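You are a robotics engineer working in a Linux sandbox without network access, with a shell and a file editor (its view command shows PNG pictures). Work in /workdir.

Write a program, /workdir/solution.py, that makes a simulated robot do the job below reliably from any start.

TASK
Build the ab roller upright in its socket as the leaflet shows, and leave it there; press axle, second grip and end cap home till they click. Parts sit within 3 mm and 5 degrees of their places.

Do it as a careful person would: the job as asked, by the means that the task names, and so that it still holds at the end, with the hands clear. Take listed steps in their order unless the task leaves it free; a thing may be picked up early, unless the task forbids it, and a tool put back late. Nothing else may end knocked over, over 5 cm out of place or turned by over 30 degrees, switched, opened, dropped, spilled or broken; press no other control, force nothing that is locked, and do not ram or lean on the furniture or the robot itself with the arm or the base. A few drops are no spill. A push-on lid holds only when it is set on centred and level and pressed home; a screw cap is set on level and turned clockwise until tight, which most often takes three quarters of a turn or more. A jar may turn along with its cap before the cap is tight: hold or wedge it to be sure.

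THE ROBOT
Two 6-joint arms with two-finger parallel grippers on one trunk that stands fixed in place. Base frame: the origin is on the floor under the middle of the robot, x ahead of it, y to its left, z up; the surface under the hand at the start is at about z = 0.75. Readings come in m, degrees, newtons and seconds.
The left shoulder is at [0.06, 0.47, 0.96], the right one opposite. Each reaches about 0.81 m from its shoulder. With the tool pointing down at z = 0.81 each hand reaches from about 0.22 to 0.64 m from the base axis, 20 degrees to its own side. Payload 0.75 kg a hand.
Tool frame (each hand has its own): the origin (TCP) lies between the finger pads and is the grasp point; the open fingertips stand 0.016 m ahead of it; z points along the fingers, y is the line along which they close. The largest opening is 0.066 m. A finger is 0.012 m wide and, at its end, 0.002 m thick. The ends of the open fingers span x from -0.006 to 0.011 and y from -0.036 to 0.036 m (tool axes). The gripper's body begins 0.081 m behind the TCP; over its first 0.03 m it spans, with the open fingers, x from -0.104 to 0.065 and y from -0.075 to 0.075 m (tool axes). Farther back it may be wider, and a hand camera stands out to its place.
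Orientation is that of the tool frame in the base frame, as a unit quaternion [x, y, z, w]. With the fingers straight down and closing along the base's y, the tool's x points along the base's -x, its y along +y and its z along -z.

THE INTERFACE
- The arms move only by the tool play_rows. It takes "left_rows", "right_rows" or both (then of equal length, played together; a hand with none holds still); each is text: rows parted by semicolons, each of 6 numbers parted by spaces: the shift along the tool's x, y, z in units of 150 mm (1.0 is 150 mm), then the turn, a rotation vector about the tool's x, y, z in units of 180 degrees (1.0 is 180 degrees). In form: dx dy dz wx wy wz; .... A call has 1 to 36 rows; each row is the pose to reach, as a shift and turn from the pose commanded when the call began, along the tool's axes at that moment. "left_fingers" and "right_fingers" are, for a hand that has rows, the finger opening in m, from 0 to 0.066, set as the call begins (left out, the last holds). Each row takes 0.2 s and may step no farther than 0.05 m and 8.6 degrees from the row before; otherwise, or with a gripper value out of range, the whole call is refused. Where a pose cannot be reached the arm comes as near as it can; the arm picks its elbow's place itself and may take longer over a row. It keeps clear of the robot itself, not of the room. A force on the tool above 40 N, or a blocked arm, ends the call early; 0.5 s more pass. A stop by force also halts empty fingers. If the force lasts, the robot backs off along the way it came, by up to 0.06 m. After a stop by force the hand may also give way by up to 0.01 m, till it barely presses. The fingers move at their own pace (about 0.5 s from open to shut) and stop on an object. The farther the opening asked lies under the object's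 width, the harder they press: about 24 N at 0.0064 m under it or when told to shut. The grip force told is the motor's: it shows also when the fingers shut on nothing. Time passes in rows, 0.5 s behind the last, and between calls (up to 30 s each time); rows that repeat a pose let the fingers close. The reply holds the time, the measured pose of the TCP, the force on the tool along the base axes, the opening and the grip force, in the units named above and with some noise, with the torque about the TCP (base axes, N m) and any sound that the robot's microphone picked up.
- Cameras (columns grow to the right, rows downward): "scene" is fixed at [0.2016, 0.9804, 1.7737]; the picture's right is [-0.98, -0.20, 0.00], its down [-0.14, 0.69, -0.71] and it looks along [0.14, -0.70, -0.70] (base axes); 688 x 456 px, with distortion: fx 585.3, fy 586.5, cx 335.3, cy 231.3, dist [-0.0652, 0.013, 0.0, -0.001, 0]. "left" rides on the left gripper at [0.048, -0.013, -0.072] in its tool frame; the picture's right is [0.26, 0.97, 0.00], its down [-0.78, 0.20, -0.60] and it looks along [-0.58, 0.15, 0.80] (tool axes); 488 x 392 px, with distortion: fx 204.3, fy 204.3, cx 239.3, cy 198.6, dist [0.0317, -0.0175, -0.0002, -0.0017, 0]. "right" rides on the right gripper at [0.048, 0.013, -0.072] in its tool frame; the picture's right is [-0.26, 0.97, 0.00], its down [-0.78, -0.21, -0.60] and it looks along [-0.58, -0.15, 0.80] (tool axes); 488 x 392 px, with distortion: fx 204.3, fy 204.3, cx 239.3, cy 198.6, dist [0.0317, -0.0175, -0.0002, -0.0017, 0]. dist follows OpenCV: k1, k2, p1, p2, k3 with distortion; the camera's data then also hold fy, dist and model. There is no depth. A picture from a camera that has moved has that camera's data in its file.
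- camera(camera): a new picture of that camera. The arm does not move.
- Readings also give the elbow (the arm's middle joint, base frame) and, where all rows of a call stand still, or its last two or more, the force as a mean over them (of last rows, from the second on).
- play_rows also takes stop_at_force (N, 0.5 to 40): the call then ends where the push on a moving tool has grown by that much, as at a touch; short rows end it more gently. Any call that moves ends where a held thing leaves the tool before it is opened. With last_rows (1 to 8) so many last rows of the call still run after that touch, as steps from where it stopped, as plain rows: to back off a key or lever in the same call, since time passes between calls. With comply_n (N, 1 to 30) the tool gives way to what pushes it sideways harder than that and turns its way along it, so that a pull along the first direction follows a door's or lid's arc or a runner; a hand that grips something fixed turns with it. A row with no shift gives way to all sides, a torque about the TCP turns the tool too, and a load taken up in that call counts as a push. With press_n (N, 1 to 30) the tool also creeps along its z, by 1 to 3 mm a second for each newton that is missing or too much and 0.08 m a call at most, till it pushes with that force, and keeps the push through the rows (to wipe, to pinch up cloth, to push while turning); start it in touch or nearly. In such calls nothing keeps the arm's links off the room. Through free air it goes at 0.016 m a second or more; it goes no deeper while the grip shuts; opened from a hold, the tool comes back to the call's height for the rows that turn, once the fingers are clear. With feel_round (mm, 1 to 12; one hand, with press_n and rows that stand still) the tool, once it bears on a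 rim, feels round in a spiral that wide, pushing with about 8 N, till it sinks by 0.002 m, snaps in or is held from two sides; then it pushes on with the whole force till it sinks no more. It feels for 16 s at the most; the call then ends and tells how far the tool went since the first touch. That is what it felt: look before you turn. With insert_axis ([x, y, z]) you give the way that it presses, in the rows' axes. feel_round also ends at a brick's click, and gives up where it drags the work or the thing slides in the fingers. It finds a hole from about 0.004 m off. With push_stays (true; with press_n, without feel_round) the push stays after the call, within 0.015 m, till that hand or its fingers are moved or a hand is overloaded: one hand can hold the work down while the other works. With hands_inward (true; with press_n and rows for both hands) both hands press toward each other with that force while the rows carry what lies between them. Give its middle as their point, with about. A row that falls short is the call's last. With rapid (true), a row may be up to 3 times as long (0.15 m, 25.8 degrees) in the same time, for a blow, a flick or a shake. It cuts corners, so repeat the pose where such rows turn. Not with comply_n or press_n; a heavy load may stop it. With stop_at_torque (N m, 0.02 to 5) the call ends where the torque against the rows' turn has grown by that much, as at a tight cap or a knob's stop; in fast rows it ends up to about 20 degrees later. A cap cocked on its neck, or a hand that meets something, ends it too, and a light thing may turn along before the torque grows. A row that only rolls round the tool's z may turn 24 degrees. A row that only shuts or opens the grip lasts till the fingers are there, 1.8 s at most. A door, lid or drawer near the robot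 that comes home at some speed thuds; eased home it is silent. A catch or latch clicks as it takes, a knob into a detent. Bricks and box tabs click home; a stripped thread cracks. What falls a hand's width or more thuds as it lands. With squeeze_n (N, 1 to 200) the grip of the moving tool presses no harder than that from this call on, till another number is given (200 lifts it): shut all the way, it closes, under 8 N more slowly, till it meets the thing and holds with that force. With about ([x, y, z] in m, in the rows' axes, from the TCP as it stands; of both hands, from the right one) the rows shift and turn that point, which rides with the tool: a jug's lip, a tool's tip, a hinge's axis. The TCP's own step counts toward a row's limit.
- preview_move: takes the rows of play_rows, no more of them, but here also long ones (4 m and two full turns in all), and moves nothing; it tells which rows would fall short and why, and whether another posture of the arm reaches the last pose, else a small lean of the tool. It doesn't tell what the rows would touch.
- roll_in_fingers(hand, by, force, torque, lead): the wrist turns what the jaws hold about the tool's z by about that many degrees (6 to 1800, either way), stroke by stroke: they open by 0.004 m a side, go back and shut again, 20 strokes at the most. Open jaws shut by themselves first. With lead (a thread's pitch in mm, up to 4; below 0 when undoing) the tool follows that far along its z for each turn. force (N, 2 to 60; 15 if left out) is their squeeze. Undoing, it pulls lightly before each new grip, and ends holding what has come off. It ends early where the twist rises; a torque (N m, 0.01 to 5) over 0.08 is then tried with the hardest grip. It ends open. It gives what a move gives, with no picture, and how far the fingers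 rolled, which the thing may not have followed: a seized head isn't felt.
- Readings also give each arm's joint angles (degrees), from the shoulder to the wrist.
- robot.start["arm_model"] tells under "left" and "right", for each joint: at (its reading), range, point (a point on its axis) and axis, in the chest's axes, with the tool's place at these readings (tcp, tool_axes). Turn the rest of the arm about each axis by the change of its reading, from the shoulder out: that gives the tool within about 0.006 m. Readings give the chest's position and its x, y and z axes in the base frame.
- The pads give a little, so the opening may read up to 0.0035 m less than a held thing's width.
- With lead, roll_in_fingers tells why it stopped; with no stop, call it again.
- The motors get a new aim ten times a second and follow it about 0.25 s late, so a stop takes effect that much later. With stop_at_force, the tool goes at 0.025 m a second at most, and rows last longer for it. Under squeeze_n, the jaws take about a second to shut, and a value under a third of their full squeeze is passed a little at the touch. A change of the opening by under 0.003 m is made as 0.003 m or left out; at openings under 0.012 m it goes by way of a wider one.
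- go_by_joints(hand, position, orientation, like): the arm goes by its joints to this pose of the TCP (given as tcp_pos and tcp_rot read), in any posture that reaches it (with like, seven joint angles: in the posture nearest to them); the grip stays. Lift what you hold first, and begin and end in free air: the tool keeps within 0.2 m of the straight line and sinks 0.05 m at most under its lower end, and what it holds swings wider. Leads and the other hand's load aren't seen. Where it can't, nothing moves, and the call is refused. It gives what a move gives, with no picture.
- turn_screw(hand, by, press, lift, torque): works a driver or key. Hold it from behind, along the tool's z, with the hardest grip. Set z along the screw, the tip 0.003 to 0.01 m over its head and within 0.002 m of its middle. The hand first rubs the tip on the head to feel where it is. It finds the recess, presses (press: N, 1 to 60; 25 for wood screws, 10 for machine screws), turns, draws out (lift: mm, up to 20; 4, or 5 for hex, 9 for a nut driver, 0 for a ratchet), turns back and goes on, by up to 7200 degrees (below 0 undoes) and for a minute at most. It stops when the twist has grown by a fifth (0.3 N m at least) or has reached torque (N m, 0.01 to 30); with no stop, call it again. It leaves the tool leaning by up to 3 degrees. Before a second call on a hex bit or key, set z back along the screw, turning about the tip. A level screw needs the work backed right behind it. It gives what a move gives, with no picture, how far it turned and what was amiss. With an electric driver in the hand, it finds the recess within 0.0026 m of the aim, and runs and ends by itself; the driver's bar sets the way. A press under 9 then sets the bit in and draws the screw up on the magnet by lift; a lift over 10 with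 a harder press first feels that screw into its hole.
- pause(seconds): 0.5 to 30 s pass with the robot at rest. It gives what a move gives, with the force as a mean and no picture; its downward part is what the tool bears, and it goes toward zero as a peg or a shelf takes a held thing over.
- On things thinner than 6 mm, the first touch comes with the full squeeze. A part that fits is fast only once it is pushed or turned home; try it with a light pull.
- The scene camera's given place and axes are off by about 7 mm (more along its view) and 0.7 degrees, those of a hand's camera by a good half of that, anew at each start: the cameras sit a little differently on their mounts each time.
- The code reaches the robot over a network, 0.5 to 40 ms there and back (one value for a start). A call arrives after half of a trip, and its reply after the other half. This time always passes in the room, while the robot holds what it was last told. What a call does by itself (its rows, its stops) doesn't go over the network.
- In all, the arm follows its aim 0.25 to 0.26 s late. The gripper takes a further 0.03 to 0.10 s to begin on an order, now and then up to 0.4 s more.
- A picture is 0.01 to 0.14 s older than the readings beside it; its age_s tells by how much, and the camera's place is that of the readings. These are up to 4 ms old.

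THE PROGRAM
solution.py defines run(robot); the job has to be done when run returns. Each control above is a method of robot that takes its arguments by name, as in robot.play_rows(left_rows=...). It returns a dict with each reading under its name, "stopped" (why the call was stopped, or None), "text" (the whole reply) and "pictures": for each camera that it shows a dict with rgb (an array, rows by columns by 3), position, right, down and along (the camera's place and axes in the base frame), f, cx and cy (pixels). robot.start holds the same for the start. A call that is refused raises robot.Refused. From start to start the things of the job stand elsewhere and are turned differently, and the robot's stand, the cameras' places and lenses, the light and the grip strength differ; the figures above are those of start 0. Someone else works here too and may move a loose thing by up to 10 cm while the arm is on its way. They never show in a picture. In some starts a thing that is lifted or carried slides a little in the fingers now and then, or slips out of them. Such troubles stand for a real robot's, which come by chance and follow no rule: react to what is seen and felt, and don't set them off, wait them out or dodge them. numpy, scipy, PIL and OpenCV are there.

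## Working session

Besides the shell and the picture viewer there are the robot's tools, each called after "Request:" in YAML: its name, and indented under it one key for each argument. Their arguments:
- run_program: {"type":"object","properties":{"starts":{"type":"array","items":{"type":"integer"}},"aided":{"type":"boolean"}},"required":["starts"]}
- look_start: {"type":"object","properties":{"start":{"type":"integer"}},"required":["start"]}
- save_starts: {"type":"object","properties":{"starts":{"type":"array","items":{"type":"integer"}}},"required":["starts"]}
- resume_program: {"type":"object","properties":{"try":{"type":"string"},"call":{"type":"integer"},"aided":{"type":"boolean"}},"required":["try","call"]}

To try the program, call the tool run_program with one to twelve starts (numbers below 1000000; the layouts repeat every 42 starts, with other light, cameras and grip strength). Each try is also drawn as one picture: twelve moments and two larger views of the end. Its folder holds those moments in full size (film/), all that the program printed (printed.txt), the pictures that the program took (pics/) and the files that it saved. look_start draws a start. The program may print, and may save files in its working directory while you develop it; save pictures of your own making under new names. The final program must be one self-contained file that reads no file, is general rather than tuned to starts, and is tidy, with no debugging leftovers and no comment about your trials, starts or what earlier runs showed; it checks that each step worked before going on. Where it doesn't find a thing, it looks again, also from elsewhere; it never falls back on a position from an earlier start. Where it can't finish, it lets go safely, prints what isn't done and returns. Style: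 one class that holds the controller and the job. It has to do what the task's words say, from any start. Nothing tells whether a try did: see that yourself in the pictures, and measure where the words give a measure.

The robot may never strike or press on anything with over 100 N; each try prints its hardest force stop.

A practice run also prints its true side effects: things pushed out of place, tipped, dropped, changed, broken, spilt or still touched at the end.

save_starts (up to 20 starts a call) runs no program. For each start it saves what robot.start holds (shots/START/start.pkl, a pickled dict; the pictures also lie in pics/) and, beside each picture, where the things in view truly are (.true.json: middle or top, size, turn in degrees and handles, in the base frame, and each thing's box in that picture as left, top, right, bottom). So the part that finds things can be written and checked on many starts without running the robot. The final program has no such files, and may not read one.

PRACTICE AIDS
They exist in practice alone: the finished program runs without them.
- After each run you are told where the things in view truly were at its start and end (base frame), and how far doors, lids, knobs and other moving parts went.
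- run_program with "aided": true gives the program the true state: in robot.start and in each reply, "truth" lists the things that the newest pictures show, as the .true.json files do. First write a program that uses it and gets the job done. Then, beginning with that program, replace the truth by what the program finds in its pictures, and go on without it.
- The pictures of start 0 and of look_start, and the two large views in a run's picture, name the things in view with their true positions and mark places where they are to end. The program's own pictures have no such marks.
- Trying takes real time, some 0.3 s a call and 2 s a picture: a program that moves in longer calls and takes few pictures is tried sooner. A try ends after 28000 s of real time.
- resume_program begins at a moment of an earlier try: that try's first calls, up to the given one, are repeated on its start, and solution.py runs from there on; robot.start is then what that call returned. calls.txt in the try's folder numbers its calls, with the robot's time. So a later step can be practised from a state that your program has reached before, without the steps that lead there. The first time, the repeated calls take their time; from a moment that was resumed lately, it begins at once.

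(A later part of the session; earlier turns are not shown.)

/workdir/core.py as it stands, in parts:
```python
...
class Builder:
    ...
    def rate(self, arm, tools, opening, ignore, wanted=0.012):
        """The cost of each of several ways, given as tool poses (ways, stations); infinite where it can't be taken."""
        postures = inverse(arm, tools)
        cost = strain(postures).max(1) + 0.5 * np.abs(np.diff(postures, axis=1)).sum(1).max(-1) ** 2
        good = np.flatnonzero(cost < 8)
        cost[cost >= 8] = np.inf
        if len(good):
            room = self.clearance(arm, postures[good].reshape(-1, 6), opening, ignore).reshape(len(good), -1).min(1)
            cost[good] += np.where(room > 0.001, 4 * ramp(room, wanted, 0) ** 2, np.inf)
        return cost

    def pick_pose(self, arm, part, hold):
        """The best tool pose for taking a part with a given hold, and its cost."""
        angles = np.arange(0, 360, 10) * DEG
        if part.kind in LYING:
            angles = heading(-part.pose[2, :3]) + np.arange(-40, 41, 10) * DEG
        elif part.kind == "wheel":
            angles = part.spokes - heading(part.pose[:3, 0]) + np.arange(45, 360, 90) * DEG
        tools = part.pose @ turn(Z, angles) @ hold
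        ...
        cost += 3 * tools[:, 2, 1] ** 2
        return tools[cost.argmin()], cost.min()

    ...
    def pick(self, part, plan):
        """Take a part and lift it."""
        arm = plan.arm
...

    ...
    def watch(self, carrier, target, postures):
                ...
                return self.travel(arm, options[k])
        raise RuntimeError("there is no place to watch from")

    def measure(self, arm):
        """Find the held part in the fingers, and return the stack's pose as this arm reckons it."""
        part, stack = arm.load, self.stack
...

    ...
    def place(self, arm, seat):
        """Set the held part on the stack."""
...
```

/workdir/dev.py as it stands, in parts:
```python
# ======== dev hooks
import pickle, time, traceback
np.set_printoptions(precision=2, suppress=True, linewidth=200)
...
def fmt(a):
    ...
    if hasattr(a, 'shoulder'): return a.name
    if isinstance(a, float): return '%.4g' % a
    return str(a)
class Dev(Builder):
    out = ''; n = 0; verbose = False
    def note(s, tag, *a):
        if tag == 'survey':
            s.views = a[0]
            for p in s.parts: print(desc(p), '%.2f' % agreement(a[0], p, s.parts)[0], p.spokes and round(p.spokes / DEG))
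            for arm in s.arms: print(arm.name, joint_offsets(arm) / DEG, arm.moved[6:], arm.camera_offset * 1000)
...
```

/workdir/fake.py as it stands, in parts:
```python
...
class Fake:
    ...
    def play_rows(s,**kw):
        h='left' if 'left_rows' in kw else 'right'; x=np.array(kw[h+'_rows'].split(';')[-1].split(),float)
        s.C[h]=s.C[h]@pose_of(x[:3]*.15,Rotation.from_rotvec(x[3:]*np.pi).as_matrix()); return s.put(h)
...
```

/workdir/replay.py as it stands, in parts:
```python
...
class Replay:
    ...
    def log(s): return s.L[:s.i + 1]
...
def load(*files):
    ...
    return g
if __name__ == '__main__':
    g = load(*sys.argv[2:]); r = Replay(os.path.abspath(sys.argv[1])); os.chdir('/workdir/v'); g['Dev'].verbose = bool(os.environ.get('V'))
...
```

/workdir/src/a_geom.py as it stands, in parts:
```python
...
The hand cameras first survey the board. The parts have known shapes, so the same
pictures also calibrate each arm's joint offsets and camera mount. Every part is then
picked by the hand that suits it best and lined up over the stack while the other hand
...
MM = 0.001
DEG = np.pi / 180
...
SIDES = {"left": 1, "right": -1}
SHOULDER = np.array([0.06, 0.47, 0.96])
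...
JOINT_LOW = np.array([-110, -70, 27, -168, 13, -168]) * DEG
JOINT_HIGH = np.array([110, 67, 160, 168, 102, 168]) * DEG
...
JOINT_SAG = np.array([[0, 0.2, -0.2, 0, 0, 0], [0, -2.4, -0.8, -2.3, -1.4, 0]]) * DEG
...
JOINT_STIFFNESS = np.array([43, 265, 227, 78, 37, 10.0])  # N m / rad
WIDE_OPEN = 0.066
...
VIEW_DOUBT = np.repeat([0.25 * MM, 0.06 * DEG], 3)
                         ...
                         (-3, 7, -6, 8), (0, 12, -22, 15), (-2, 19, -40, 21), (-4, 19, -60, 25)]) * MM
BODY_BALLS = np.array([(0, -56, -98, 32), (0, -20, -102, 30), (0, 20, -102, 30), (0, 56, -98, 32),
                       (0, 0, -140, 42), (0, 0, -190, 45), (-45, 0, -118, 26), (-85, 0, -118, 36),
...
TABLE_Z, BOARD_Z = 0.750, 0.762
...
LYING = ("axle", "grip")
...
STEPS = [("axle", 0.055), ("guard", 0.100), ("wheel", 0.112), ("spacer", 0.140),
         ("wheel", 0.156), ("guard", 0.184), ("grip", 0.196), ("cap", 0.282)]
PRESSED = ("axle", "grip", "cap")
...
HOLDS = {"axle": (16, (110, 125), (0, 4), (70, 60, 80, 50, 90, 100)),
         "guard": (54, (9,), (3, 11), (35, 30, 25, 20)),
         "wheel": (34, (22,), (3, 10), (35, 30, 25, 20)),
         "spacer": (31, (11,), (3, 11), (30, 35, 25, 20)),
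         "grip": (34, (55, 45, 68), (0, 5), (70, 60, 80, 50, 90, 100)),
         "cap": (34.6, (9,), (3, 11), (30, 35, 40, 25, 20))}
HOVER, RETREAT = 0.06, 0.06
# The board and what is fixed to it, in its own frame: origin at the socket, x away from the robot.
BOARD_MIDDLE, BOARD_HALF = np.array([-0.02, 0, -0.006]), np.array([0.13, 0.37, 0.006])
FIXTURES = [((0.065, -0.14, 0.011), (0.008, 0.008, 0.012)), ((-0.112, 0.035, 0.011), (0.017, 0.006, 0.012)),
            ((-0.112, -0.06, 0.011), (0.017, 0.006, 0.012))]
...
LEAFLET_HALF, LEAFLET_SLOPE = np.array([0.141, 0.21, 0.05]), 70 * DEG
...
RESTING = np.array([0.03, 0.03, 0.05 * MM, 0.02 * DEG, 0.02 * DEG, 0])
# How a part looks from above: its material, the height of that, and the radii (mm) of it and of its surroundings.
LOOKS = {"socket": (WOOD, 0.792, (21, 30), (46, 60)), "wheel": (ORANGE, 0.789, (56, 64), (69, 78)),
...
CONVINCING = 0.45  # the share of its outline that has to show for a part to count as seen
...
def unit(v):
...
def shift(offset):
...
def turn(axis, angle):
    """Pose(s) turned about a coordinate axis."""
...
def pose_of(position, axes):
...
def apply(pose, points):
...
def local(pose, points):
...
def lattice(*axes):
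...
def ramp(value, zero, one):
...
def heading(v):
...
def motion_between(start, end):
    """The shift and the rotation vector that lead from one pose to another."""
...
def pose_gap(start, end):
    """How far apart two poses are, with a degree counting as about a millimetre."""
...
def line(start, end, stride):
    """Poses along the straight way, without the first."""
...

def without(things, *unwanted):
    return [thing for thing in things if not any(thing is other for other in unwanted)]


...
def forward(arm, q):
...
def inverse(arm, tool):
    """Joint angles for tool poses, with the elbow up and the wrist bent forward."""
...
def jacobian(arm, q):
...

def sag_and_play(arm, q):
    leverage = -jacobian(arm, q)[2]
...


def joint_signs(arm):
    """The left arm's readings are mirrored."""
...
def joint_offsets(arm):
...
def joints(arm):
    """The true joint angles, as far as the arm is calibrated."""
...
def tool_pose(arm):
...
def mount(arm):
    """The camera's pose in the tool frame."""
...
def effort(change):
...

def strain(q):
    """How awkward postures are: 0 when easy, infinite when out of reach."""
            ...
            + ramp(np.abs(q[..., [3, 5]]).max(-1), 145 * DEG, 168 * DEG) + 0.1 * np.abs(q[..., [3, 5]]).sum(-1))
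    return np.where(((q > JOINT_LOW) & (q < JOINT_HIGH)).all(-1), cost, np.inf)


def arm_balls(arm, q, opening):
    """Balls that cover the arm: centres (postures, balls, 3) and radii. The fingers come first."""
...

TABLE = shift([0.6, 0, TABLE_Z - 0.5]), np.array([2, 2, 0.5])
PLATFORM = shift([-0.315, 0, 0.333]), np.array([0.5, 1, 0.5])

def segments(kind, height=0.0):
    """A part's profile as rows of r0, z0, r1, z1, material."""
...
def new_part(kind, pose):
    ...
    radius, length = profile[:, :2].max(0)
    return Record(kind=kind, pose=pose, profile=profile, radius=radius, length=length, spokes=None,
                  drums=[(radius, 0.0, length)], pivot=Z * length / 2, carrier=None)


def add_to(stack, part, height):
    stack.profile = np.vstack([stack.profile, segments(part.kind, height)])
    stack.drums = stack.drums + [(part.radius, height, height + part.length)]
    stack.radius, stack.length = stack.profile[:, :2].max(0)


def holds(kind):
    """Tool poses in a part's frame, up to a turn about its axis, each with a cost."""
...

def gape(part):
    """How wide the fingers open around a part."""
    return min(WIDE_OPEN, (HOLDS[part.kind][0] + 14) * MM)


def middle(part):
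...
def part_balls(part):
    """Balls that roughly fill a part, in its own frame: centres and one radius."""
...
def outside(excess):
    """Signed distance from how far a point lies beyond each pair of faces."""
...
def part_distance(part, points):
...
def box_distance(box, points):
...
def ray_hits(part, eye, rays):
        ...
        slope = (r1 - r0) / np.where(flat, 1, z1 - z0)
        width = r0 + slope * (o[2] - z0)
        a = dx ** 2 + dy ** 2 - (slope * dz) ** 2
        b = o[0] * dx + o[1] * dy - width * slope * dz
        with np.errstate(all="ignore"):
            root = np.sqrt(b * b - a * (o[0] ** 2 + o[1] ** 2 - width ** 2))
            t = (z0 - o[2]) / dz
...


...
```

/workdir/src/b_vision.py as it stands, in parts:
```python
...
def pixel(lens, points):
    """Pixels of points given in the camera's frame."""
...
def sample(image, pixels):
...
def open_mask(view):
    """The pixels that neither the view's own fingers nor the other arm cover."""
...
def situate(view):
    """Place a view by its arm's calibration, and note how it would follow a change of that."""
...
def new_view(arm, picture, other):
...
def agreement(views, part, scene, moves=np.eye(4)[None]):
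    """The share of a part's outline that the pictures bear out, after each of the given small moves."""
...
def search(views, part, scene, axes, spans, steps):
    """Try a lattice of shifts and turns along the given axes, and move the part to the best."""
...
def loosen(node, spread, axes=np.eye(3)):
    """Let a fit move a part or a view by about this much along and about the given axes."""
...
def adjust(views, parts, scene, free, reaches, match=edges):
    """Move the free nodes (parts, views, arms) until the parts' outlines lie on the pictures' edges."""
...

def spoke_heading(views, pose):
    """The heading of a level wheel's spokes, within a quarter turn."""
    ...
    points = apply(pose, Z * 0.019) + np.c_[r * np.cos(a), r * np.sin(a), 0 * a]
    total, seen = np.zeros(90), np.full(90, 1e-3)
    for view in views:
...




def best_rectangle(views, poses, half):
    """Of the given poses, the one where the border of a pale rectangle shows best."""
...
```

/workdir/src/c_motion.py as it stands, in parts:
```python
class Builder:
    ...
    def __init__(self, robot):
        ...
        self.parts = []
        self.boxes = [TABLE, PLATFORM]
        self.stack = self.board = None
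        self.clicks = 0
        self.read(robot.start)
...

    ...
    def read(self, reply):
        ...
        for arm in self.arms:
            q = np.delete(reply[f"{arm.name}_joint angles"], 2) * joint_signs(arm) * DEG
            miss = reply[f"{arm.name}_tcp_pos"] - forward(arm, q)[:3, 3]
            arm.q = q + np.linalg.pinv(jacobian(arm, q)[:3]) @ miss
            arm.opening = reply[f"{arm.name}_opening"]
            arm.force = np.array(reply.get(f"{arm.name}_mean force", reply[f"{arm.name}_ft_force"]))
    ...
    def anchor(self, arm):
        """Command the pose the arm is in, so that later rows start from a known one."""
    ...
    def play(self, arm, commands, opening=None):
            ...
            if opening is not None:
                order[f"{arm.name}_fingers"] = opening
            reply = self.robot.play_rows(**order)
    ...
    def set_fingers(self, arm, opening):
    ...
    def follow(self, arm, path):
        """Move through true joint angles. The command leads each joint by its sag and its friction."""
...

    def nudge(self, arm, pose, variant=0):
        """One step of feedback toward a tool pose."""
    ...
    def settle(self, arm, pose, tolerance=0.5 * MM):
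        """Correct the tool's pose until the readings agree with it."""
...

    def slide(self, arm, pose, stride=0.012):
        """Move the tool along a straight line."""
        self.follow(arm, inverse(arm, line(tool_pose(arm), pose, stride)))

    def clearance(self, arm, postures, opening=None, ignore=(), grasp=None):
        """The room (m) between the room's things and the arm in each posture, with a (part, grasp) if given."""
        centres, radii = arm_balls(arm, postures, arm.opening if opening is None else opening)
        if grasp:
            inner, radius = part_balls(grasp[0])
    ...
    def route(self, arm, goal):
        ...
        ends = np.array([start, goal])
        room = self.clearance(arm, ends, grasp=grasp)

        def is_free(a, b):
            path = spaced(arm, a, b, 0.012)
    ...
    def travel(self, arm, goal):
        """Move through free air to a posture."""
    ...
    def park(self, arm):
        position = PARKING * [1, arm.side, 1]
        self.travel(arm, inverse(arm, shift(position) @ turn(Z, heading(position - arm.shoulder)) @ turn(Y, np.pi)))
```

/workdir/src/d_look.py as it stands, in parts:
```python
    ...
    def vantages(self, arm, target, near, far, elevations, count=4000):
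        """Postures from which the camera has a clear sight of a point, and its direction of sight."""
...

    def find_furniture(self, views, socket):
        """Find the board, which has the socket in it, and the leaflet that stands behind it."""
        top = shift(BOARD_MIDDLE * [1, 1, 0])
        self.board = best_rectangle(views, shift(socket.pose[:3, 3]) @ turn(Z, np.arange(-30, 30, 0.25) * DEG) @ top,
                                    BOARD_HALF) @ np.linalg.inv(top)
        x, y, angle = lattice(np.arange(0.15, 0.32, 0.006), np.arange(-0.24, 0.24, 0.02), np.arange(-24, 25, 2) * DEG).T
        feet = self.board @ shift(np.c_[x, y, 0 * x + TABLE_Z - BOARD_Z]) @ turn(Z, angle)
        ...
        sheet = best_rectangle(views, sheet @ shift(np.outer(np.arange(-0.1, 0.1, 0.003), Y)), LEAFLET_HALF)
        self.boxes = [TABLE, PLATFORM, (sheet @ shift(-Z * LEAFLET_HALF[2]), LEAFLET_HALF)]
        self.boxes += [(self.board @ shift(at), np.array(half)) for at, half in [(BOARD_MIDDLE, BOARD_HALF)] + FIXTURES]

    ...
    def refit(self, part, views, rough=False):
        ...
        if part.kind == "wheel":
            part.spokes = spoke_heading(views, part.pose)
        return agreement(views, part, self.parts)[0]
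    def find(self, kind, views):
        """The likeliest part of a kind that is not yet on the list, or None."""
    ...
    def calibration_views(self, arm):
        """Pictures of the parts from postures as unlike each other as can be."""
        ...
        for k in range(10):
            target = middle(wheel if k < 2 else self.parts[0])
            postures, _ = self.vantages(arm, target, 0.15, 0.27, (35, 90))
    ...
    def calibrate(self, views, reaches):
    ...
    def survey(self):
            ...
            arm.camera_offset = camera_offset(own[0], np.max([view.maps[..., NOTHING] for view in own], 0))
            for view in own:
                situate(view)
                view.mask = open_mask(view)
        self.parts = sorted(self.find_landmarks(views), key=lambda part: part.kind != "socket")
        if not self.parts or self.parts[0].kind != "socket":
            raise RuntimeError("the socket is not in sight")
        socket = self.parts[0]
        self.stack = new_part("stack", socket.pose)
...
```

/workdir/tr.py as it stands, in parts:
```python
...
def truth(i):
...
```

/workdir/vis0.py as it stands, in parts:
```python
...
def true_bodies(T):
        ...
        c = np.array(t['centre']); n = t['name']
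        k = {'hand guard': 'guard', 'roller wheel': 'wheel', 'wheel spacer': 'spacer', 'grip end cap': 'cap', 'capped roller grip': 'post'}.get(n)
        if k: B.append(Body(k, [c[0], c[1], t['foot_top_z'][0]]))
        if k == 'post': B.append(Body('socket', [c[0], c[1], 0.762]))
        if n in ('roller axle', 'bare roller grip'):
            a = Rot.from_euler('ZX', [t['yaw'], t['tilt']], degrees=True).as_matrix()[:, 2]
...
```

```bash
cd /workdir
python - <<'EOF'
s=open('/workdir/src/c_motion.py').read()
old=s[s.index("    def nudge("):s.index("    def slide(")]
s=s.replace(old,'''    def settle(self, arm, pose, tolerance=MM, rounds=8):
        """Correct the pose of the tool, or of what it holds, until the readings agree with it."""
        tip = arm.grasp if arm.load else np.eye(4)
        for _ in range(rounds):
            if pose_gap(tool_pose(arm) @ tip, pose @ tip) < tolerance:
                break
            miss = inverse(arm, pose) - joints(arm)
            sag, play = sag_and_play(arm, arm.q)
            slack = np.maximum(0, 0.8 * play - np.sign(miss) * (arm.command - arm.q - sag))
            self.play(arm, [arm.command + 0.8 * miss + slack * np.clip(miss / (0.3 * DEG), -1, 1)] * 2)

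''')
old=s[s.index("    def slide("):s.index("    def clearance(")]
s=s.replace(old,'''    def slide(self, arm, pose, stride=0.012):
        """Move the tool along a straight line."""
        path = inverse(arm, line(tool_pose(arm), pose, stride))
        if not within_limits(path, 6 * DEG).all() or np.abs(np.diff([joints(arm), *path], axis=0)).max() > 1:
            raise RuntimeError(f"the {arm.name} arm cannot move straight on")
        self.follow(arm, path)

''')
s=s.replace("        self.stack = self.board = None\n","        self.socket = self.stack = self.board = None\n        self.steps = list(STEPS)\n        self.threaded = None\n")
open('/workdir/src/c_motion.py','w').write(s)

s=open('/workdir/src/a_geom.py').read()
s=s.replace('''def strain(q):''','''def within_limits(q, leeway=0.0):
    return ((q > JOINT_LOW - leeway) & (q < JOINT_HIGH + leeway)).all(-1)


def strain(q):''').replace("np.where(((q > JOINT_LOW) & (q < JOINT_HIGH)).all(-1), cost, np.inf)","np.where(within_limits(q), cost, np.inf)")
s=s.replace('''def add_to(stack, part, height):
    stack.profile = np.vstack([stack.profile, segments(part.kind, height)])
    stack.drums = stack.drums + [(part.radius, height, height + part.length)]
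    stack.radius, stack.length = stack.profile[:, :2].max(0)
''','''def add_to(stack, kind, height):
    profile = segments(kind, height)
    radius, top = profile[:, :2].max(0)
    stack.profile, stack.drums = np.vstack([stack.profile, profile]), stack.drums + [(radius, height, top)]
    stack.radius, stack.length = stack.profile[:, :2].max(0)


def stack_before(seat, pose):
    """The stack as it is just before the part with this seat goes on."""
    stack = new_part("stack", pose)
    stack.pivot = np.zeros(3)
    for kind, height in STEPS:
        if height < seat:
            add_to(stack, kind, height)
    return stack
''')
s=s.replace("length=length, spokes=None,\n","length=length,\n")
s=s.replace('''def gape(part):
    """How wide the fingers open around a part."""
    return min(WIDE_OPEN, (HOLDS[part.kind][0] + 14) * MM)
''','''def width(part):
    return HOLDS[part.kind][0] * MM


def gape(part):
    """How wide the fingers open around a part."""
    return min(WIDE_OPEN, width(part) + 0.014)


def resting_pose(part):
    """How a part would rest on a level surface, centred over the origin, if turned as little as can be."""
    axis = part.pose[:3, 2]
    level, height = (unit(axis * [1, 1, 0]), part.radius) if part.kind in LYING else (Z, part.length / 2)
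    axes = Rotation.align_vectors([level], [axis])[0].as_matrix() @ part.pose[:3, :3]
    return pose_of(Z * height, axes) @ shift(-Z * part.length / 2)
''')
s=s.replace('"guard": (54, (9,), (3, 11), (35, 30, 25, 20))','"guard": (54, (9,), (3, 11), (35, 40, 30, 25, 45, 20))')
s=s.replace('"spacer": (31, (11,), (3, 11), (30, 35, 25, 20))','"spacer": (31, (11,), (3, 11), (30, 35, 40, 20, 45, 10))')
s=s.replace('"cap": (34.6, (9,), (3, 11), (30, 35, 40, 25, 20))','"cap": (34.6, (9,), (3, 11), (30, 35, 40, 20, 45, 10))')
s=s.replace('''        width = r0 + slope * (o[2] - z0)''','''        girth = r0 + slope * (o[2] - z0)''').replace("- width * slope * dz","- girth * slope * dz").replace("- width ** 2))","- girth ** 2))")
open('/workdir/src/a_geom.py','w').write(s)

s=open('/workdir/src/b_vision.py').read()
old=s[s.index("def spoke_heading"):s.index("    total, seen = np.zeros(90)")]
s=s.replace(old,'''def spoke_angle(views, pose):
    """The angle from a wheel's x axis to its nearest spoke."""
    a, r = lattice(np.arange(360) * DEG, [0.026, 0.034, 0.042]).T
    points = apply(pose, np.c_[r * np.cos(a), r * np.sin(a), np.full(len(a), 0.019)])
''')
open('/workdir/src/b_vision.py','w').write(s)

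s=open('/workdir/src/d_look.py').read()
s=s.replace("part.spokes = spoke_heading(views, part.pose)","part.pose = part.pose @ turn(Z, spoke_angle(views, part.pose))")
old=s[s.index("        x, y, angle = lattice("):s.index("        self.boxes = [TABLE, PLATFORM, (sheet")]
s=s.replace(old,'''        x, angle = lattice(np.arange(0.15, 0.34, 0.004), np.arange(-24, 25) * DEG).T
        feet = self.board @ shift(np.outer(x, X) + Z * (TABLE_Z - BOARD_Z)) @ turn(Z, angle)
        sheet = best_rectangle(views, feet @ turn(Y, -LEAFLET_SLOPE) @ shift(X * LEAFLET_HALF[0]), LEAFLET_HALF)
        sheet = best_rectangle(views, sheet @ shift(np.outer(np.arange(-0.3, 0.3, 0.003), Y)), LEAFLET_HALF)
''')
s=s.replace("def find_furniture(self, views, socket)","def find_furniture(self, views)").replace("shift(socket.pose[:3, 3])","shift(self.socket.pose[:3, 3])")
s=s.replace("wheel if k < 2 else self.parts[0]","wheel if k < 2 else self.socket")
old=s[s.index("        socket = self.parts[0]"):s.index("    def note(")]
s=s.replace(old,'''        self.socket = self.parts[0]
        self.stack = stack_before(0, self.socket.pose)
        self.parts.append(self.stack)
        self.find_furniture(views)
        for _ in range(2):
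            self.parts += filter(None, [self.find("guard", views)])
        close = [view for arm in self.arms for view in self.calibration_views(arm)]
        self.calibrate(views + close, (12, 8, 5, 3))
        self.stack.pose = self.socket.pose
        self.calibrate(views + close, (2, 2))
        self.refit(self.stack, close)
        self.find_furniture(views + close)
        self.take_stock(views + close[::2])

    def take_stock(self, views):
        """List anew the parts that are still to be fitted."""
        self.parts = list(filter(None, [self.socket, self.stack, self.threaded]))
        kinds = [kind for kind, _ in self.steps[bool(self.threaded):]]
        for kind in sorted(kinds, key=["wheel", "spacer", "cap", "guard", "grip", "axle"].index):
            self.parts += filter(None, [self.find(kind, views)])
        self.note("survey", views)

    def look_around(self):
        """Look over the table again from new places, and take stock."""
        views = []
        for arm in self.arms:
            self.park(arm)
        for arm in self.arms:
            for x, y in ((0.05, 0.38), (0, 0.2), (0.15, 0.08), (-0.1, 0.06)):
                target = apply(self.board, np.array([x, arm.side * y, 0]) + self.random.normal(0, 0.02, 3) * [1, 1, 0])
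                postures, sights = self.vantages(arm, target, 0.2, 0.34, (35, 90))
                rays = target - sights[:, None] * np.linspace(0.05, 0.3, 8)[:, None]
                hidden = ramp(part_distance(self.stack, rays).min(1), 0.06, 0)
                self.travel(arm, postures[np.argmin(strain(postures) + effort(postures - arm.q) + 3 * hidden + 3 * sights[:, 2])])
                views.append(self.shoot(arm))
            self.park(arm)
        self.take_stock(views)

''')
s=s.replace('''            for view in own:
                situate(view)
                view.mask = open_mask(view)
''','''            for view in own:
                situate(view)
                view.mask = open_mask(view)
            arm.lens, arm.window = own[0].lens, own[0].mask
''')
open('/workdir/src/d_look.py','w').write(s)
s=open('/workdir/dev.py').read()
s=s.replace(", p.spokes and round(p.spokes / DEG))",", round(heading(p.pose[:3, 0]) / DEG))")
s=s.replace("    if isinstance(a, float)","    if isinstance(a, tuple) and len(a) == 2 and np.shape(a[0]) == (4, 4): return str(motion_between(*a) * np.repeat([1000, 57.3], 3))\n    if isinstance(a, float)")
open('/workdir/dev.py','w').write(s)
EOF
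cat > src/e_job.py <<'EOF'
    # ------------------------------------------------------------ planning

    def rate(self, arm, tools, opening, obstacles):
        """The cost of each of several ways, given as tool poses (ways, stations); infinite where it can't be taken."""
        postures = inverse(arm, tools)
        cost = strain(postures).max(1) + 0.5 * np.abs(np.diff(postures, axis=1)).sum(1).max(-1) ** 2
        cost[cost > 7] = np.inf
        good = np.flatnonzero(np.isfinite(cost))
        if len(good):
            room = self.clearance(arm, postures[good].reshape(-1, 6), opening, obstacles).reshape(len(good), -1).min(1)
            cost[good] += np.where(room > 0.002, 4 * ramp(room, 0.016, 0) ** 2, np.inf)
        return cost

    def pick_pose(self, arm, part, hold, obstacles):
        """The best tool pose for taking a part with a given hold, and its cost."""
        angles = np.arange(45, 360, 90) * DEG if part.kind == "wheel" else np.arange(0, 360, 10) * DEG
        if part.kind in LYING:
            angles = heading(-part.pose[2, :3]) + np.arange(-40, 41, 10) * DEG
        tools = part.pose @ turn(Z, angles) @ hold
        cost = self.rate(arm, from_overhead(tools), gape(part), obstacles) + 6 * tools[:, 2, 1] ** 2
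        return tools[cost.argmin()], cost.min()

    def place_angle(self, arm, hold, opening, high, low):
        """The best turn about the stack for lowering a hold from one height to another, and its cost."""
        angles = np.arange(0, 360, 6) * DEG
        tools = self.stack.pose @ turn(Z, angles)[:, None] @ shift(np.outer(np.linspace(high, low, 4), Z)) @ hold
        tools = np.concatenate([tools, tools[:, -1:] @ shift(-Z * RETREAT)], 1)
        cost = self.rate(arm, tools, opening, [])
        return angles[cost.argmin()], cost.min()

    def fitting_holds(self, part, seat):
        """The hands and holds with which a part can be fitted, cheapest first: (cost, arm, hold)."""
        high = stack_before(seat, self.stack.pose).length + HEADROOM
        ways = [(cost + self.place_angle(arm, hold, gape(part), high, seat)[1], arm, hold)
                for arm, (hold, cost) in product(self.arms, holds(part.kind))]
        return sorted([way for way in ways if way[0] < np.inf], key=lambda way: way[0])

    def plan(self, part, ways, obstacles):
        """Of the given hands and holds, the best for taking a part from where it lies."""
        best = Record(cost=np.inf)
        for cost, arm, hold in ways:
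            if cost < best.cost:
                tool, picking = self.pick_pose(arm, part, hold, obstacles)
                if cost + picking < best.cost:
                    best = Record(cost=cost + picking, arm=arm, tool=tool)
        return best

    def resting_places(self, part, arm, tool, nearest):
        """Free poses, at least so far from the socket, where a hand could lay a part down; cheapest first."""
        spots = apply(self.board, lattice(np.arange(-0.135, 0.11, 0.015), np.arange(-0.36, 0.361, 0.015), [0]))
        extent = max(part.radius, part.length / 2)
        inset = -outside(np.abs(local(self.board, spots) - BOARD_MIDDLE)[:, :2] - BOARD_HALF[:2])
        room = np.min([part_distance(other, spots + Z * 0.01) for other in without(self.parts, part)]
                      + [box_distance(box, spots + Z * 0.01) for box in self.boxes], 0) - extent
        away = np.linalg.norm(spots - self.board[:3, 3], axis=1)
        keep = (inset > min(extent + 0.008, 0.045)) & (room > 0.012) & (away > nearest)
        angles = np.arange(0, 360, 20) * DEG
        poses = (shift(spots[keep])[:, None] @ turn(Z, angles) @ resting_pose(part)).reshape(-1, 4, 4)
        cost = np.repeat((2 * ramp(room, 0.06, 0.012) + 10 * np.abs(away - 0.19) + ramp(inset, 0.07, 0.02))[keep], len(angles))
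        drawn = self.random.permutation(len(poses))[:1200]
        poses, cost = poses[drawn], cost[drawn]
        cost += self.rate(arm, from_overhead(poses @ np.linalg.inv(part.pose) @ tool), gape(part), without(self.parts, part))
        return [(cost[k], poses[k]) for k in np.argsort(cost) if cost[k] < np.inf]

    def detour(self, part, ways, obstacles, direct):
        """A way to move a part to where it is easier to take than the direct cost says, or None."""
        best, least = None, np.inf
        for arm in self.arms:
            plan = self.plan(part, [(cost, arm, hold) for hold, cost in holds(part.kind)], without(self.parts, part))
            places = self.resting_places(part, arm, plan.tool, 0.1) if plan.cost < np.inf else []
            for cost, pose in places[:20] + places[20:220:5]:
                if plan.cost + cost + 2 * ways[0][0] + 2 > least:
                    break
                onward = self.plan(new_part(part.kind, pose), ways, obstacles).cost
                if onward < direct - 2 and plan.cost + cost + 2 * onward < least:
                    best, least = Record(**vars(plan), goal=pose, onward=onward), plan.cost + cost + 2 * onward
        self.note("detour", part, direct, least, best and (best.arm.name, round(best.cost, 1), round(best.onward, 1), local(self.board, best.goal[:3, 3])))
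        return best

    # ------------------------------------------------------------ handling

    def has_hold(self, arm, part):
        return -0.005 < arm.opening - width(part) < 0.003

    def pick(self, part, plan):
        """Take a part and lift it."""
        arm, hold = plan.arm, np.linalg.inv(part.pose) @ plan.tool
        self.note("pick", part, arm, plan.cost, np.arccos(-hold[2, 2]) / DEG, inverse(arm, plan.tool) / DEG)
        self.travel(arm, inverse(arm, shift(Z * HOVER) @ plan.tool))
        for height in (HOVER, HOVER / 2):
            self.slide(arm, shift(Z * height) @ part.pose @ hold)
            view = self.shoot(arm)
            score = self.refit(part, [view])
            self.note("show", [view], [part])
            self.note("hover", part, score, (plan.tool, part.pose @ hold))
            if score < CONVINCING or pose_gap(part.pose @ hold, plan.tool) > 0.01:
                raise RuntimeError(f"the {part.kind} is not where it was")
        self.set_fingers(arm, gape(part))
        self.slide(arm, shift(Z * 0.002) @ part.pose @ hold, 0.005)
        self.settle(arm, part.pose @ hold, 1.3 * MM)
        self.set_fingers(arm, 0)
        self.note("shut", arm.opening, (part.pose @ hold, tool_pose(arm)))
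        if not self.has_hold(arm, part):
            self.set_fingers(arm, gape(part))
            raise RuntimeError(f"the fingers missed the {part.kind}")
        arm.load, arm.grasp = part, np.linalg.inv(hold)
        self.slide(arm, shift(Z * HOVER) @ part.pose @ hold)

    def let_go(self, arm, away):
        """Open the fingers and draw them back to a pose."""
        part, arm.load = arm.load, None
        self.set_fingers(arm, gape(part))
        self.slide(arm, away, 0.008)
        self.set_fingers(arm, WIDE_OPEN)

    def lay_down(self, arm, pose):
        tool = pose @ np.linalg.inv(arm.grasp)
        self.travel(arm, inverse(arm, shift(Z * HOVER) @ tool))
        self.slide(arm, shift(Z * 0.002) @ tool, 0.006)
        self.settle(arm, tool, 2 * MM, 2)
        self.let_go(arm, shift(Z * HOVER) @ tool)

    def watch(self, arm, high, low, postures):
        """Bring a hand to where it sees a stretch of the stack from the side, clear of the other arm's postures."""
        other = self.other(arm)
        target = apply(self.stack.pose, Z * (0.7 * high + 0.3 * low))
        options, sights = self.vantages(arm, target, 0.15, 0.33, (0, 40), 12000)
        cameras = forward(arm, options) @ mount(arm)
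        eyes = cameras[:, :3, 3]
        sight = apply(self.stack.pose, lattice([-0.02, 0.02], [-0.02, 0.02], np.linspace(low - 0.06, high + 0.04, 8)))
        shown = sample(arm.window, pixel(arm.lens, apply(np.linalg.inv(cameras), sight))).mean(1)
        cost = (0.5 * strain(options) + 0.1 * effort(options - arm.q) + 12 * np.linalg.norm(eyes - target, axis=1)
                - 2 * np.abs(sights @ forward(other, postures[0])[:3, 1]) + 2 * np.abs(sights[:, 2] + 0.35) - 3 * shown)
        centres, radii = arm_balls(other, postures, WIDE_OPEN)
        centres, radii = centres.reshape(-1, 3), np.tile(radii, len(postures))
        bulky = radii > 0.025
        for k in np.argsort(cost):
            (own,), sizes = arm_balls(arm, options[k], WIDE_OPEN)
            if ((cdist(own, centres) - radii - sizes[:, None]).min() > 0.04
                    and (cdist(np.linspace(eyes[k], target, 12), centres[bulky]) - radii[bulky]).min() > -1):
                self.note("watch", sights[k], np.linalg.norm(eyes[k] - target), float(shown[k]), float(sights[k] @ forward(other, postures[0])[:3, 1]))
                return self.travel(arm, options[k])
        raise RuntimeError("there is no place to watch from")

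    def pictures(self):
        """A picture from each hand, each free to shift a little in a fit."""
        return [loosen(self.shoot(arm), 4 * VIEW_DOUBT) for arm in self.arms]

    def measure(self, arm):
        """Find the held part in the fingers, and return the stack's pose as this arm reckons it."""
        part, stack, views = arm.load, self.stack, self.pictures()
        own = part.carrier = views[arm is self.arms[1]]
        reckoned = own.pose
        loosen(part, np.r_[3 * MM, 0.7 * MM, 3 * MM, 1.5 * DEG, 5 * DEG, 1.5 * DEG], tool_pose(arm)[:3, :3])
        adjust(views, [part, stack, self.socket], self.parts, [part, loosen(stack, LEANING)] + views, (8, 5, 3, 2, 2))
        correction, part.carrier = reckoned @ np.linalg.inv(own.pose), None
        self.note("show", views, [part, stack])
        self.note("measure", (stack.pose, part.pose), "slid", (arm.grasp, np.linalg.inv(tool_pose(arm)) @ correction @ part.pose), stack.pose[:2, 2] / DEG, np.array([agreement([v], p, self.parts)[0] for p in (part, stack) for v in (own, *without(views, own))]))
        arm.grasp = np.linalg.inv(tool_pose(arm)) @ correction @ part.pose
        part.pose = tool_pose(arm) @ arm.grasp
        return correction @ stack.pose

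    def press(self, arm, pose, axis):
        """Push down the stack's axis toward a tool pose, ever harder, until it clicks or the fingers slide."""
        clicks, trim = self.clicks, np.zeros(6)
        for force in range(3, 37, 3):
            height = axis @ (tool_pose(arm) - pose)[:3, 3]
            goal = inverse(arm, shift(axis * height) @ pose)
            if self.clicks > clicks or height < -0.005 or pose_gap(tool_pose(arm), forward(arm, goal)) > 0.007:
                break
            sag, play = sag_and_play(arm, goal)
            speeds = jacobian(arm, goal)
            trim += 0.3 * (goal - joints(arm))
            push = speeds[:3].T @ (-force * axis) / JOINT_STIFFNESS
            self.play(arm, [goal - joint_offsets(arm) + sag + push + trim] * 3)
            self.note("press", force, (pose, tool_pose(arm)), arm.force, self.clicks - clicks)
        self.play(arm, np.linspace(arm.command, arm.q + sag_and_play(arm, arm.q)[0], 5)[1:])

    def thread(self, arm, seat):
        """Line the held part up over the stack, lower it to its seat and let go."""
        part, top, base = arm.load, self.stack.length, self.stack.pose
        angle, cost = self.place_angle(arm, np.linalg.inv(arm.grasp), gape(part), top + HEADROOM, seat)
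        if cost == np.inf:
            raise RuntimeError(f"the {part.kind} sits badly in the fingers")

        def at(height):
            return base @ shift(np.multiply.outer(height, Z)) @ turn(Z, angle) @ np.linalg.inv(arm.grasp)

        self.travel(arm, inverse(arm, at(top + HEADROOM)))
        self.note("over", cost, arm.q / DEG)
        self.watch(self.other(arm), top, seat, inverse(arm, at(np.linspace(top + HEADROOM, seat, 4))))
        base = self.measure(arm)
        for _ in range(4):
            self.slide(arm, at(top + 0.008), 0.005)
            before, base = at(top), self.measure(arm)
            if pose_gap(before, at(top)) < 1.5 * MM:
                break
        self.settle(arm, at(top + 0.003))
        self.slide(arm, at(top - 0.008), 0.003)
        self.settle(arm, at(top - 0.008), 2.5 * MM, 2)
        grasp = arm.grasp
        offset = local(self.measure(arm), part.pose[:3, 3])
        arm.grasp = grasp
        if offset[2] > top - 0.0035 or np.hypot(*offset[:2]) > 0.003:
            raise RuntimeError(f"the {part.kind} did not go on")
        heights = np.arange(seat, top, 0.002)
        room = self.clearance(arm, inverse(arm, at(heights)), gape(part), [self.stack])
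        lowest = max([seat + 0.002, *(heights[room < 0.001] + 0.002)])
        for height in np.linspace(top - 0.008, lowest, int((top - lowest) / 0.04) + 2)[1:]:
            self.slide(arm, at(height), 0.005)
            self.settle(arm, at(height), 2 * MM, 2)
            self.note("lower", height, (at(height), tool_pose(arm)), arm.force)
        self.threaded, part.clicks = part, self.clicks
        if part.kind in PRESSED:
            self.press(arm, at(seat), base[:3, 2])
        self.let_go(arm, tool_pose(arm) @ shift(-Z * RETREAT))

    def seat_gap(self, part, seat):
        """How far above its seat a part sits on the stack, or None if it is not there."""
        views, stack = self.pictures(), self.stack
        part.pose = stack.pose @ shift(Z * seat)
        adjust(views, [stack, self.socket], self.parts, [loosen(stack, LEANING)] + views, (6, 4, 2))
        part.pose = stack.pose @ shift(Z * seat)
        search(views, part, self.parts, stack.pose[:3, :3], np.r_[0, 0, 0.05, 0, 0, 0], np.full(6, 0.5 * MM))
        score = self.refit(part, views)
        self.note("show", views, [part, stack])
        self.note("seated", (stack.pose @ shift(Z * seat), part.pose), score, stack.pose[:2, 2] / DEG)
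        return local(stack.pose, part.pose[:3, 3])[2] - seat if score > CONVINCING else None

    def push_home(self, part, seat):
        """Press on the top of a part with the flat of the closed fingers."""
        hold = shift(Z * part.length) @ turn(Y, np.pi - FLAT_TILT) @ shift(-FINGER_FLAT)
        height = local(self.stack.pose, part.pose[:3, 3])[2]
        for arm in self.arms:
            self.park(arm)
        (angle, cost), arm = min(((self.place_angle(arm, hold, 0, height + HEADROOM, seat), arm) for arm in self.arms),
                                 key=lambda option: option[0][1])
        if cost == np.inf:
            raise RuntimeError(f"the top of the {part.kind} is out of reach")
        above, touching, home = (self.stack.pose @ shift(Z * h) @ turn(Z, angle) @ hold
                                 for h in (height + HEADROOM, height + 0.003, seat))
        self.note("push", arm, cost, inverse(arm, home) / DEG)
        self.set_fingers(arm, 0)
        self.travel(arm, inverse(arm, above))
        self.watch(self.other(arm), seat + part.length, seat, inverse(arm, np.array([above, home])))
        self.slide(arm, touching, 0.005)
        self.settle(arm, touching)
        self.note("show", self.pictures(), [part, self.stack])
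        self.press(arm, home, self.stack.pose[:3, 2])
        self.slide(arm, shift(Z * 0.012) @ touching, 0.005)
        self.slide(arm, tool_pose(arm) @ shift(-Z * RETREAT))
        self.set_fingers(arm, WIDE_OPEN)

    # ------------------------------------------------------------ the job

    def loose(self, kind):
        """The listed parts of a kind, nearest to the socket first."""
        return sorted([part for part in self.parts if part.kind == kind],
                      key=lambda part: part_distance(self.socket, middle(part)))

    def prepare(self, part, seat):
        """A plan for taking a part when its turn has come. Returns None after moving it to a better place."""
        ways = self.fitting_holds(part, seat)
        if not ways:
            raise RuntimeError("the socket is out of reach")
        obstacles = without(self.parts, part) + [stack_before(seat, self.stack.pose)]
        plan = self.plan(part, ways, obstacles)
        detour = plan.cost > ways[0][0] + 5 and self.detour(part, ways, obstacles, plan.cost)
        if detour:
            self.pick(part, detour)
            self.lay_down(detour.arm, detour.goal)
            return None
        if plan.cost == np.inf:
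            raise RuntimeError(f"the {part.kind} cannot be got at")
        return plan

    def advance(self):
        """Do the next thing that the current step needs."""
        kind, seat = self.steps[0]
        if self.threaded:
            self.push_home(self.threaded, seat)
        else:
            if not any(arm.load for arm in self.arms):
                for arm in self.arms:
                    self.park(arm)
                first_wheel = kind == "wheel" and self.stack.radius < 0.05
                for name, height in self.steps[::-1] if first_wheel else self.steps[:1]:
                    if not self.loose(name):
                        raise RuntimeError(f"the {name} is not in sight")
                    part = self.loose(name)[0]
                    plan = self.prepare(part, height)
                    if plan is None:
                        return
                self.pick(part, plan)
            self.thread(next(arm for arm in self.arms if arm.load), seat)
        part = self.threaded
        gap = self.seat_gap(part, seat)
        if gap is None:
            self.threaded = None
            raise RuntimeError(f"the {kind} is not on the stack")
        if self.clicks > part.clicks if kind in PRESSED else gap < 0.0025:
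            add_to(self.stack, *self.steps.pop(0))
            self.parts, self.threaded = without(self.parts, part), None

    def build(self):
        for arm in self.arms:
            self.anchor(arm)
        for arm in self.arms:
            self.park(arm)
        self.survey()
        for _ in range(20):
            if self.steps:
                self.advance()
        for arm in self.arms:
            self.park(arm)
EOF
python - <<'EOF'
s=open('/workdir/src/a_geom.py').read()
s=s.replace("HOVER, RETREAT = 0.06, 0.06\n","HOVER, HEADROOM, RETREAT = 0.06, 0.028, 0.06  # above a loose part, above the stack, and back from it\n")
s=s.replace("# How a part looks from above","LEANING = np.array([MM, MM, 0.05 * MM, DEG, DEG, 0])  # the same for the stack, which is loose in its socket\n# How a part looks from above")
s=s.replace("BODY_BALLS =","FINGER_FLAT, FLAT_TILT = np.array([12.5, 0, -5]) * MM, 79.5 * DEG  # a spot on their flat side; the tilt that levels it\nBODY_BALLS =")
s=s.replace('''def without(things''','''def from_overhead(poses):
    """For each pose, stations on the way straight down to it."""
    return shift(np.outer([HOVER, 0.025, 0], Z)) @ poses[:, None]


def without(things''')
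old=s[s.index("TABLE = shift("):s.index("PLATFORM =")]
s=s.replace(old,'')
open('/workdir/src/a_geom.py','w').write(s)
s=open('/workdir/src/c_motion.py').read()
old=s[s.index("    def clearance("):s.index("        def is_free")]
s=s.replace(old,'''    def clearance(self, arm, postures, opening=None, obstacles=None):
        """The room around the arm in each posture: as it is, or empty with a given opening among given parts."""
        centres, radii = arm_balls(arm, postures, arm.opening if opening is None else opening)
        fingertips = np.zeros(len(radii), bool) if obstacles is None else radii < 0.01
        if obstacles is None:
            obstacles = without(self.parts, arm.load)
            if arm.load:
                inner, radius = part_balls(arm.load)
                centres = np.concatenate([centres, apply(forward(arm, np.atleast_2d(postures)) @ arm.grasp, inner)], 1)
                radii = np.r_[radii, np.full(len(inner), radius)]
        floor = centres[..., 2] - TABLE_Z
        if self.board is not None:
            floor = np.minimum(floor, box_distance((self.board @ shift(BOARD_MIDDLE), BOARD_HALF), centres))
        floor[:, np.flatnonzero(fingertips)] += 0.012  # when grasping they have to come close to it
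        other = self.other(arm)
        (spots,), sizes = arm_balls(other, joints(other), other.opening)
        spots, sizes = spots[sizes > 0.01], sizes[sizes > 0.01]
        gaps = [floor, (cdist(centres.reshape(-1, 3), spots) - sizes - 0.025).min(1).reshape(floor.shape)]
        gaps += [box_distance(box, centres) for box in self.boxes] + [part_distance(part, centres) for part in obstacles]
        return (np.min(gaps, 0) - radii).min(1)

    def route(self, arm, goal):
        """Postures that lead to the goal with room to spare."""
        start = joints(arm)
        ends = np.array([start, goal])
        room = self.clearance(arm, ends)

''').replace(", grasp=grasp)",")").replace("self.boxes = [TABLE, PLATFORM]","self.boxes = [PLATFORM]")
s=s.replace('''        self.travel(arm, inverse(arm, shift(position) @ turn(Z, heading(position - arm.shoulder)) @ turn(Y, np.pi)))
''','''        goal = inverse(arm, shift(position) @ turn(Z, heading(position - arm.shoulder)) @ turn(Y, np.pi))
        if effort(goal - joints(arm)) > 0.1:
            self.travel(arm, goal)
''')
open('/workdir/src/c_motion.py','w').write(s)
s=open('/workdir/src/d_look.py').read()
s=s.replace("self.boxes = [TABLE, PLATFORM, ","self.boxes = [PLATFORM, ").replace("[(BOARD_MIDDLE, BOARD_HALF)] + FIXTURES","FIXTURES")
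open('/workdir/src/d_look.py','w').write(s)
EOF
cat > dry.py <<'EOF'
"""python dry.py starts... : geometric dry run with perfect perception"""
import sys,os,pickle,time,traceback
from replay import load,Refused
from tr import truth
g=load(); globals().update({k:v for k,v in g.items() if not k.startswith('__')})
KIND={'hand guard':'guard','roller wheel':'wheel','wheel spacer':'spacer','roller axle':'axle','bare roller grip':'grip','grip end cap':'cap'}
def true_part(t):
    k=KIND[t['name']]; p=new_part(k,np.eye(4)); R=Rotation.from_euler('ZX',[t['yaw'],t['tilt']],degrees=True).as_matrix()
    p.pose=pose_of(t['centre'],R)@turn(X,np.pi*(k=='axle'))@turn(Z,np.pi/4*(k=='wheel'))@shift(-Z*p.length/2); return p
class Fake:
    Refused=Refused
    def __init__(s,i): s.start=pickle.load(open(f'/workdir/shots/{i}/start.pkl','rb')); s.r=dict(s.start,pictures={}); s.C={}; s.log=[]; s.t=0; s.i=i
    def put(s,h):
        a=Record(side=SIDES[h],shoulder=SHOULDER*[1,SIDES[h],1]); s.log.append(0)
        s.r=dict(s.r,**{h+'_tcp_pos':s.C[h][:3,3].tolist(),h+'_joint angles':np.insert(inverse(a,s.C[h])*joint_signs(a)/DEG,2,0).tolist()}); return s.r
    def go_by_joints(s,hand,position,orientation,like): s.C[hand]=pose_of(position,Rotation.from_quat(orientation).as_matrix()); return s.put(hand)
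    def play_rows(s,**kw):
        h='left' if 'left_rows' in kw else 'right'; rows=kw[h+'_rows'].split(';'); x=np.array(rows[-1].split(),float); s.t+=.55+.2*len(rows)
        A=np.array([[0]*6]+[r.split() for r in rows],float); R=Rotation.from_rotvec(A[:,3:]*np.pi)
        assert np.linalg.norm(np.diff(A[:,:3],axis=0),axis=1).max()*.15<.0495 and (R[:-1].inv()*R[1:]).magnitude().max()<8.5*DEG
        if h+'_fingers' in kw: s.r=dict(s.r,**{h+'_opening':kw[h+'_fingers'] or s.w})
        s.C[h]=s.C[h]@pose_of(x[:3]*.15,Rotation.from_rotvec(x[3:]*np.pi).as_matrix()); return s.put(h)
    def pause(s,seconds): s.t+=seconds; return s.r
g['sag_and_play']=lambda a,q:(np.zeros(6),np.zeros(6))
class Dry(Dev):
    quiet=True
    def note(s,tag,*a):
        if tag=='pick': s.story.append('%s:%s%.0f/%.1f'%(a[0].kind[:2],a[1].name[0].upper(),a[3],a[2]))
        if tag=='detour': s.story.append('>(%.0f)'%a[1] if a[3] else '>none')
        if tag=='watch': s.story.append('w%.0f'%(a[1]*100))
        if tag=='trouble': s.story.append('!'+str(a[0]))
        if not s.quiet and tag not in('show','press','hover','lower','shut'): Dev.note(s,tag,*a)
    def survey(s):
        T=truth(s.robot.i); N={t['name']:t for t in T}
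        s.board=shift([*N['capped roller grip']['centre'][:2],BOARD_Z])@turn(Z,(N['ab roller board']['yaw']+90)*DEG)
        s.socket=new_part('socket',shift(s.board[:3,3])); s.stack=stack_before(0,s.socket.pose)
        s.parts=[s.socket,s.stack]+[true_part(t) for t in T if t['name'] in KIND]
        for k in set(KIND.values()):
            if len(s.loose(k))<[a for a,_ in STEPS].count(k): raise SystemError('truth lacks '+k)
        l=N.get('ab roller leaflet'); foot=shift([*l['centre'][:2],TABLE_Z])@turn(Z,(l['yaw']+90)*DEG)@shift(-X*.0965) if l else s.board@shift([.21+max(0,local(s.board,middle(s.loose('grip')[0]))[0]-.14),0,-.012])
        s.boxes=[PLATFORM,(foot@turn(Y,-LEAFLET_SLOPE)@shift(LEAFLET_HALF*[1,0,-1]),LEAFLET_HALF)]+[(s.board@shift(a),np.array(h)) for a,h in FIXTURES]
        for a in s.arms:
            v=new_view(a,s.robot.start['pictures'][a.name],s.other(a)); a.lens,a.window=v.lens,v.mask
    def shoot(s,arm): return Record()
    def take_stock(s,v): pass
    def refit(s,part,*a,**k): s.robot.w=width(part); return 1
    def measure(s,arm): return s.stack.pose
    def seat_gap(s,part,seat): part.pose=s.stack.pose@shift(Z*seat); s.robot.w=0; return 0
    def press(s,arm,*a): s.clicks+=(not arm.load) or not os.environ.get('TOP')
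if __name__=='__main__':
    A=list(map(int,sys.argv[1:])); Dry.quiet=len(A)>1
    for i in A:
        r=Fake(i); b=Dry(r); b.story=[]; t=time.time()
        try: b.build(); e='ok' if not b.steps else 'LEFT'
        except Exception as x:
            e='FAIL '+repr(x)
            if len(A)==1: traceback.print_exc()
        print(i,e,'%ds cpu%d'%(r.t,time.time()-t),' '.join(b.story),flush=True)
EOF
./mk.sh dev.py t3.py; export OMP_NUM_THREADS=1; timeout 300 python dry.py 8
```

```text
1421 final.py
#3 pick axle [332.  23. 780.] ax [ -2. -88.  -0.] right 0.5864 70 [ 56.53  41.47  83.95  16.66  38.52 -43.08]
#13 over 0.2895 [ 69.09  42.87  60.56 -73.07  71.66 -81.96]
#13 watch [-0.25 -0.94 -0.21] 0.1911 1 0.9651
#29 pick guard [415. -90. 768.] ax [ 0.  0. 90.] right 0.5229 35 [  34.32   42.52   88.15   46.84   48.99 -105.3 ]
#39 over 0.1588 [52.04 29.56 55.91 -1.35 59.56  2.35]
#39 watch [ 0.3  -0.9  -0.32] 0.205 1 -0.8049
#53 detour spacer [379. -23. 770.] ax [ 0.  0. 90.] inf 1.431 ('left', np.float64(0.2), np.float64(0.4), array([-0.08,  0.17,  0.  ]))
#53 pick spacer [379. -23. 770.] ax [ 0.  0. 90.] left 0.2237 30 [-66.91  55.76  58.36  33.2   62.79 -91.63]
#70 pick wheel [423. 327. 776.] ax [ 0.  0. 90.] left 0.5362 35 [ -37.13   22.24  126.91   68.89   33.26 -123.48]
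#80 over 0.1515 [-49.72  24.43  61.94  -0.86  58.64   1.5 ]
#80 watch [ 0.47  0.81 -0.36] 0.2268 0.9688 0.8735
#94 pick spacer [373.8 181.5 772. ] ax [-0. -0. 90.] left 0.4136 30 [-28.64  32.87 104.46 -40.01  51.04 119.39]
#105 over 0.1264 [-50.38  28.24  55.87   1.31  65.93  -2.6 ]
#105 watch [ 0.68  0.67 -0.28] 0.2255 1 0.9587
#120 pick wheel [ 436. -325.  776.] ax [ 0.  0. 90.] right 0.4211 35 [   5.22   34.79  100.94   36.78   63.6  -133.24]
#130 over 0.1088 [51.8  30.04 52.76 -0.52 62.2   0.89]
#130 watch [ 0.65 -0.64 -0.4 ] 0.2323 1 -0.9141
#144 pick guard [496. 118. 768.] ax [ 0.  0. 90.] left 0.8341 40 [-25.26  59.37  55.74 -41.34  75.12 111.5 ]
#154 over 0.06758 [-50.54  20.93  71.85   2.22  47.26  -3.46]
#154 watch [ 0.55  0.76 -0.35] 0.2181 1 0.9168
#165 pick grip [ 531. -113.  778.] ax [-10.  80.   0.] right 5.124 100 [ 35.76  61.62  42.     9.45  72.23 113.2 ]
#176 over 0.3259 [  68.49   34.33   77.12 -110.58   68.91  -62.22]
#176 watch [ 0.01 -0.94 -0.33] 0.1948 0.9375 0.9385
#188 pick cap [ 370. -153.  769.] ax [ 0.  0. 90.] right 1.252 40 [  33.67   53.     68.92   26.35   89.4  -144.12]
#200 over 0.05056 [52.1  26.99 52.45 -1.55 60.59  2.37]
#200 watch [ 0.53 -0.82 -0.24] 0.171 0.9802 -0.9268
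8 ok 550s cpu7 ax:R70/0.6 w19 gu:R35/0.5 w21 >(inf) sp:L30/0.2 wh:L35/0.5 w23 sp:L30/0.4 w23 wh:R35/0.4 w23 gu:L40/0.8 w22 gr:R100/5.1 w19 ca:R40/1.3 w17
```

```bash
cd /workdir && cat > t2.py <<'EOF'
LIMIT = 1800
def dev_main(r):
    b = r.b = Dev(r)
    b.build()
    print('LEFT', b.steps)
EOF
sed -i 's/^import pickle, time, traceback/import pickle, time, traceback\ncv2.setNumThreads(1)/' dev.py
./mk.sh dev.py t2.py; export OMP_NUM_THREADS=1; (timeout 900 python dry.py $(seq 0 19) > v/dry0.txt 2>&1 &); (timeout 900 python dry.py $(seq 20 39) > v/dry1.txt 2>&1 &)
```

```text
1421 final.py
```

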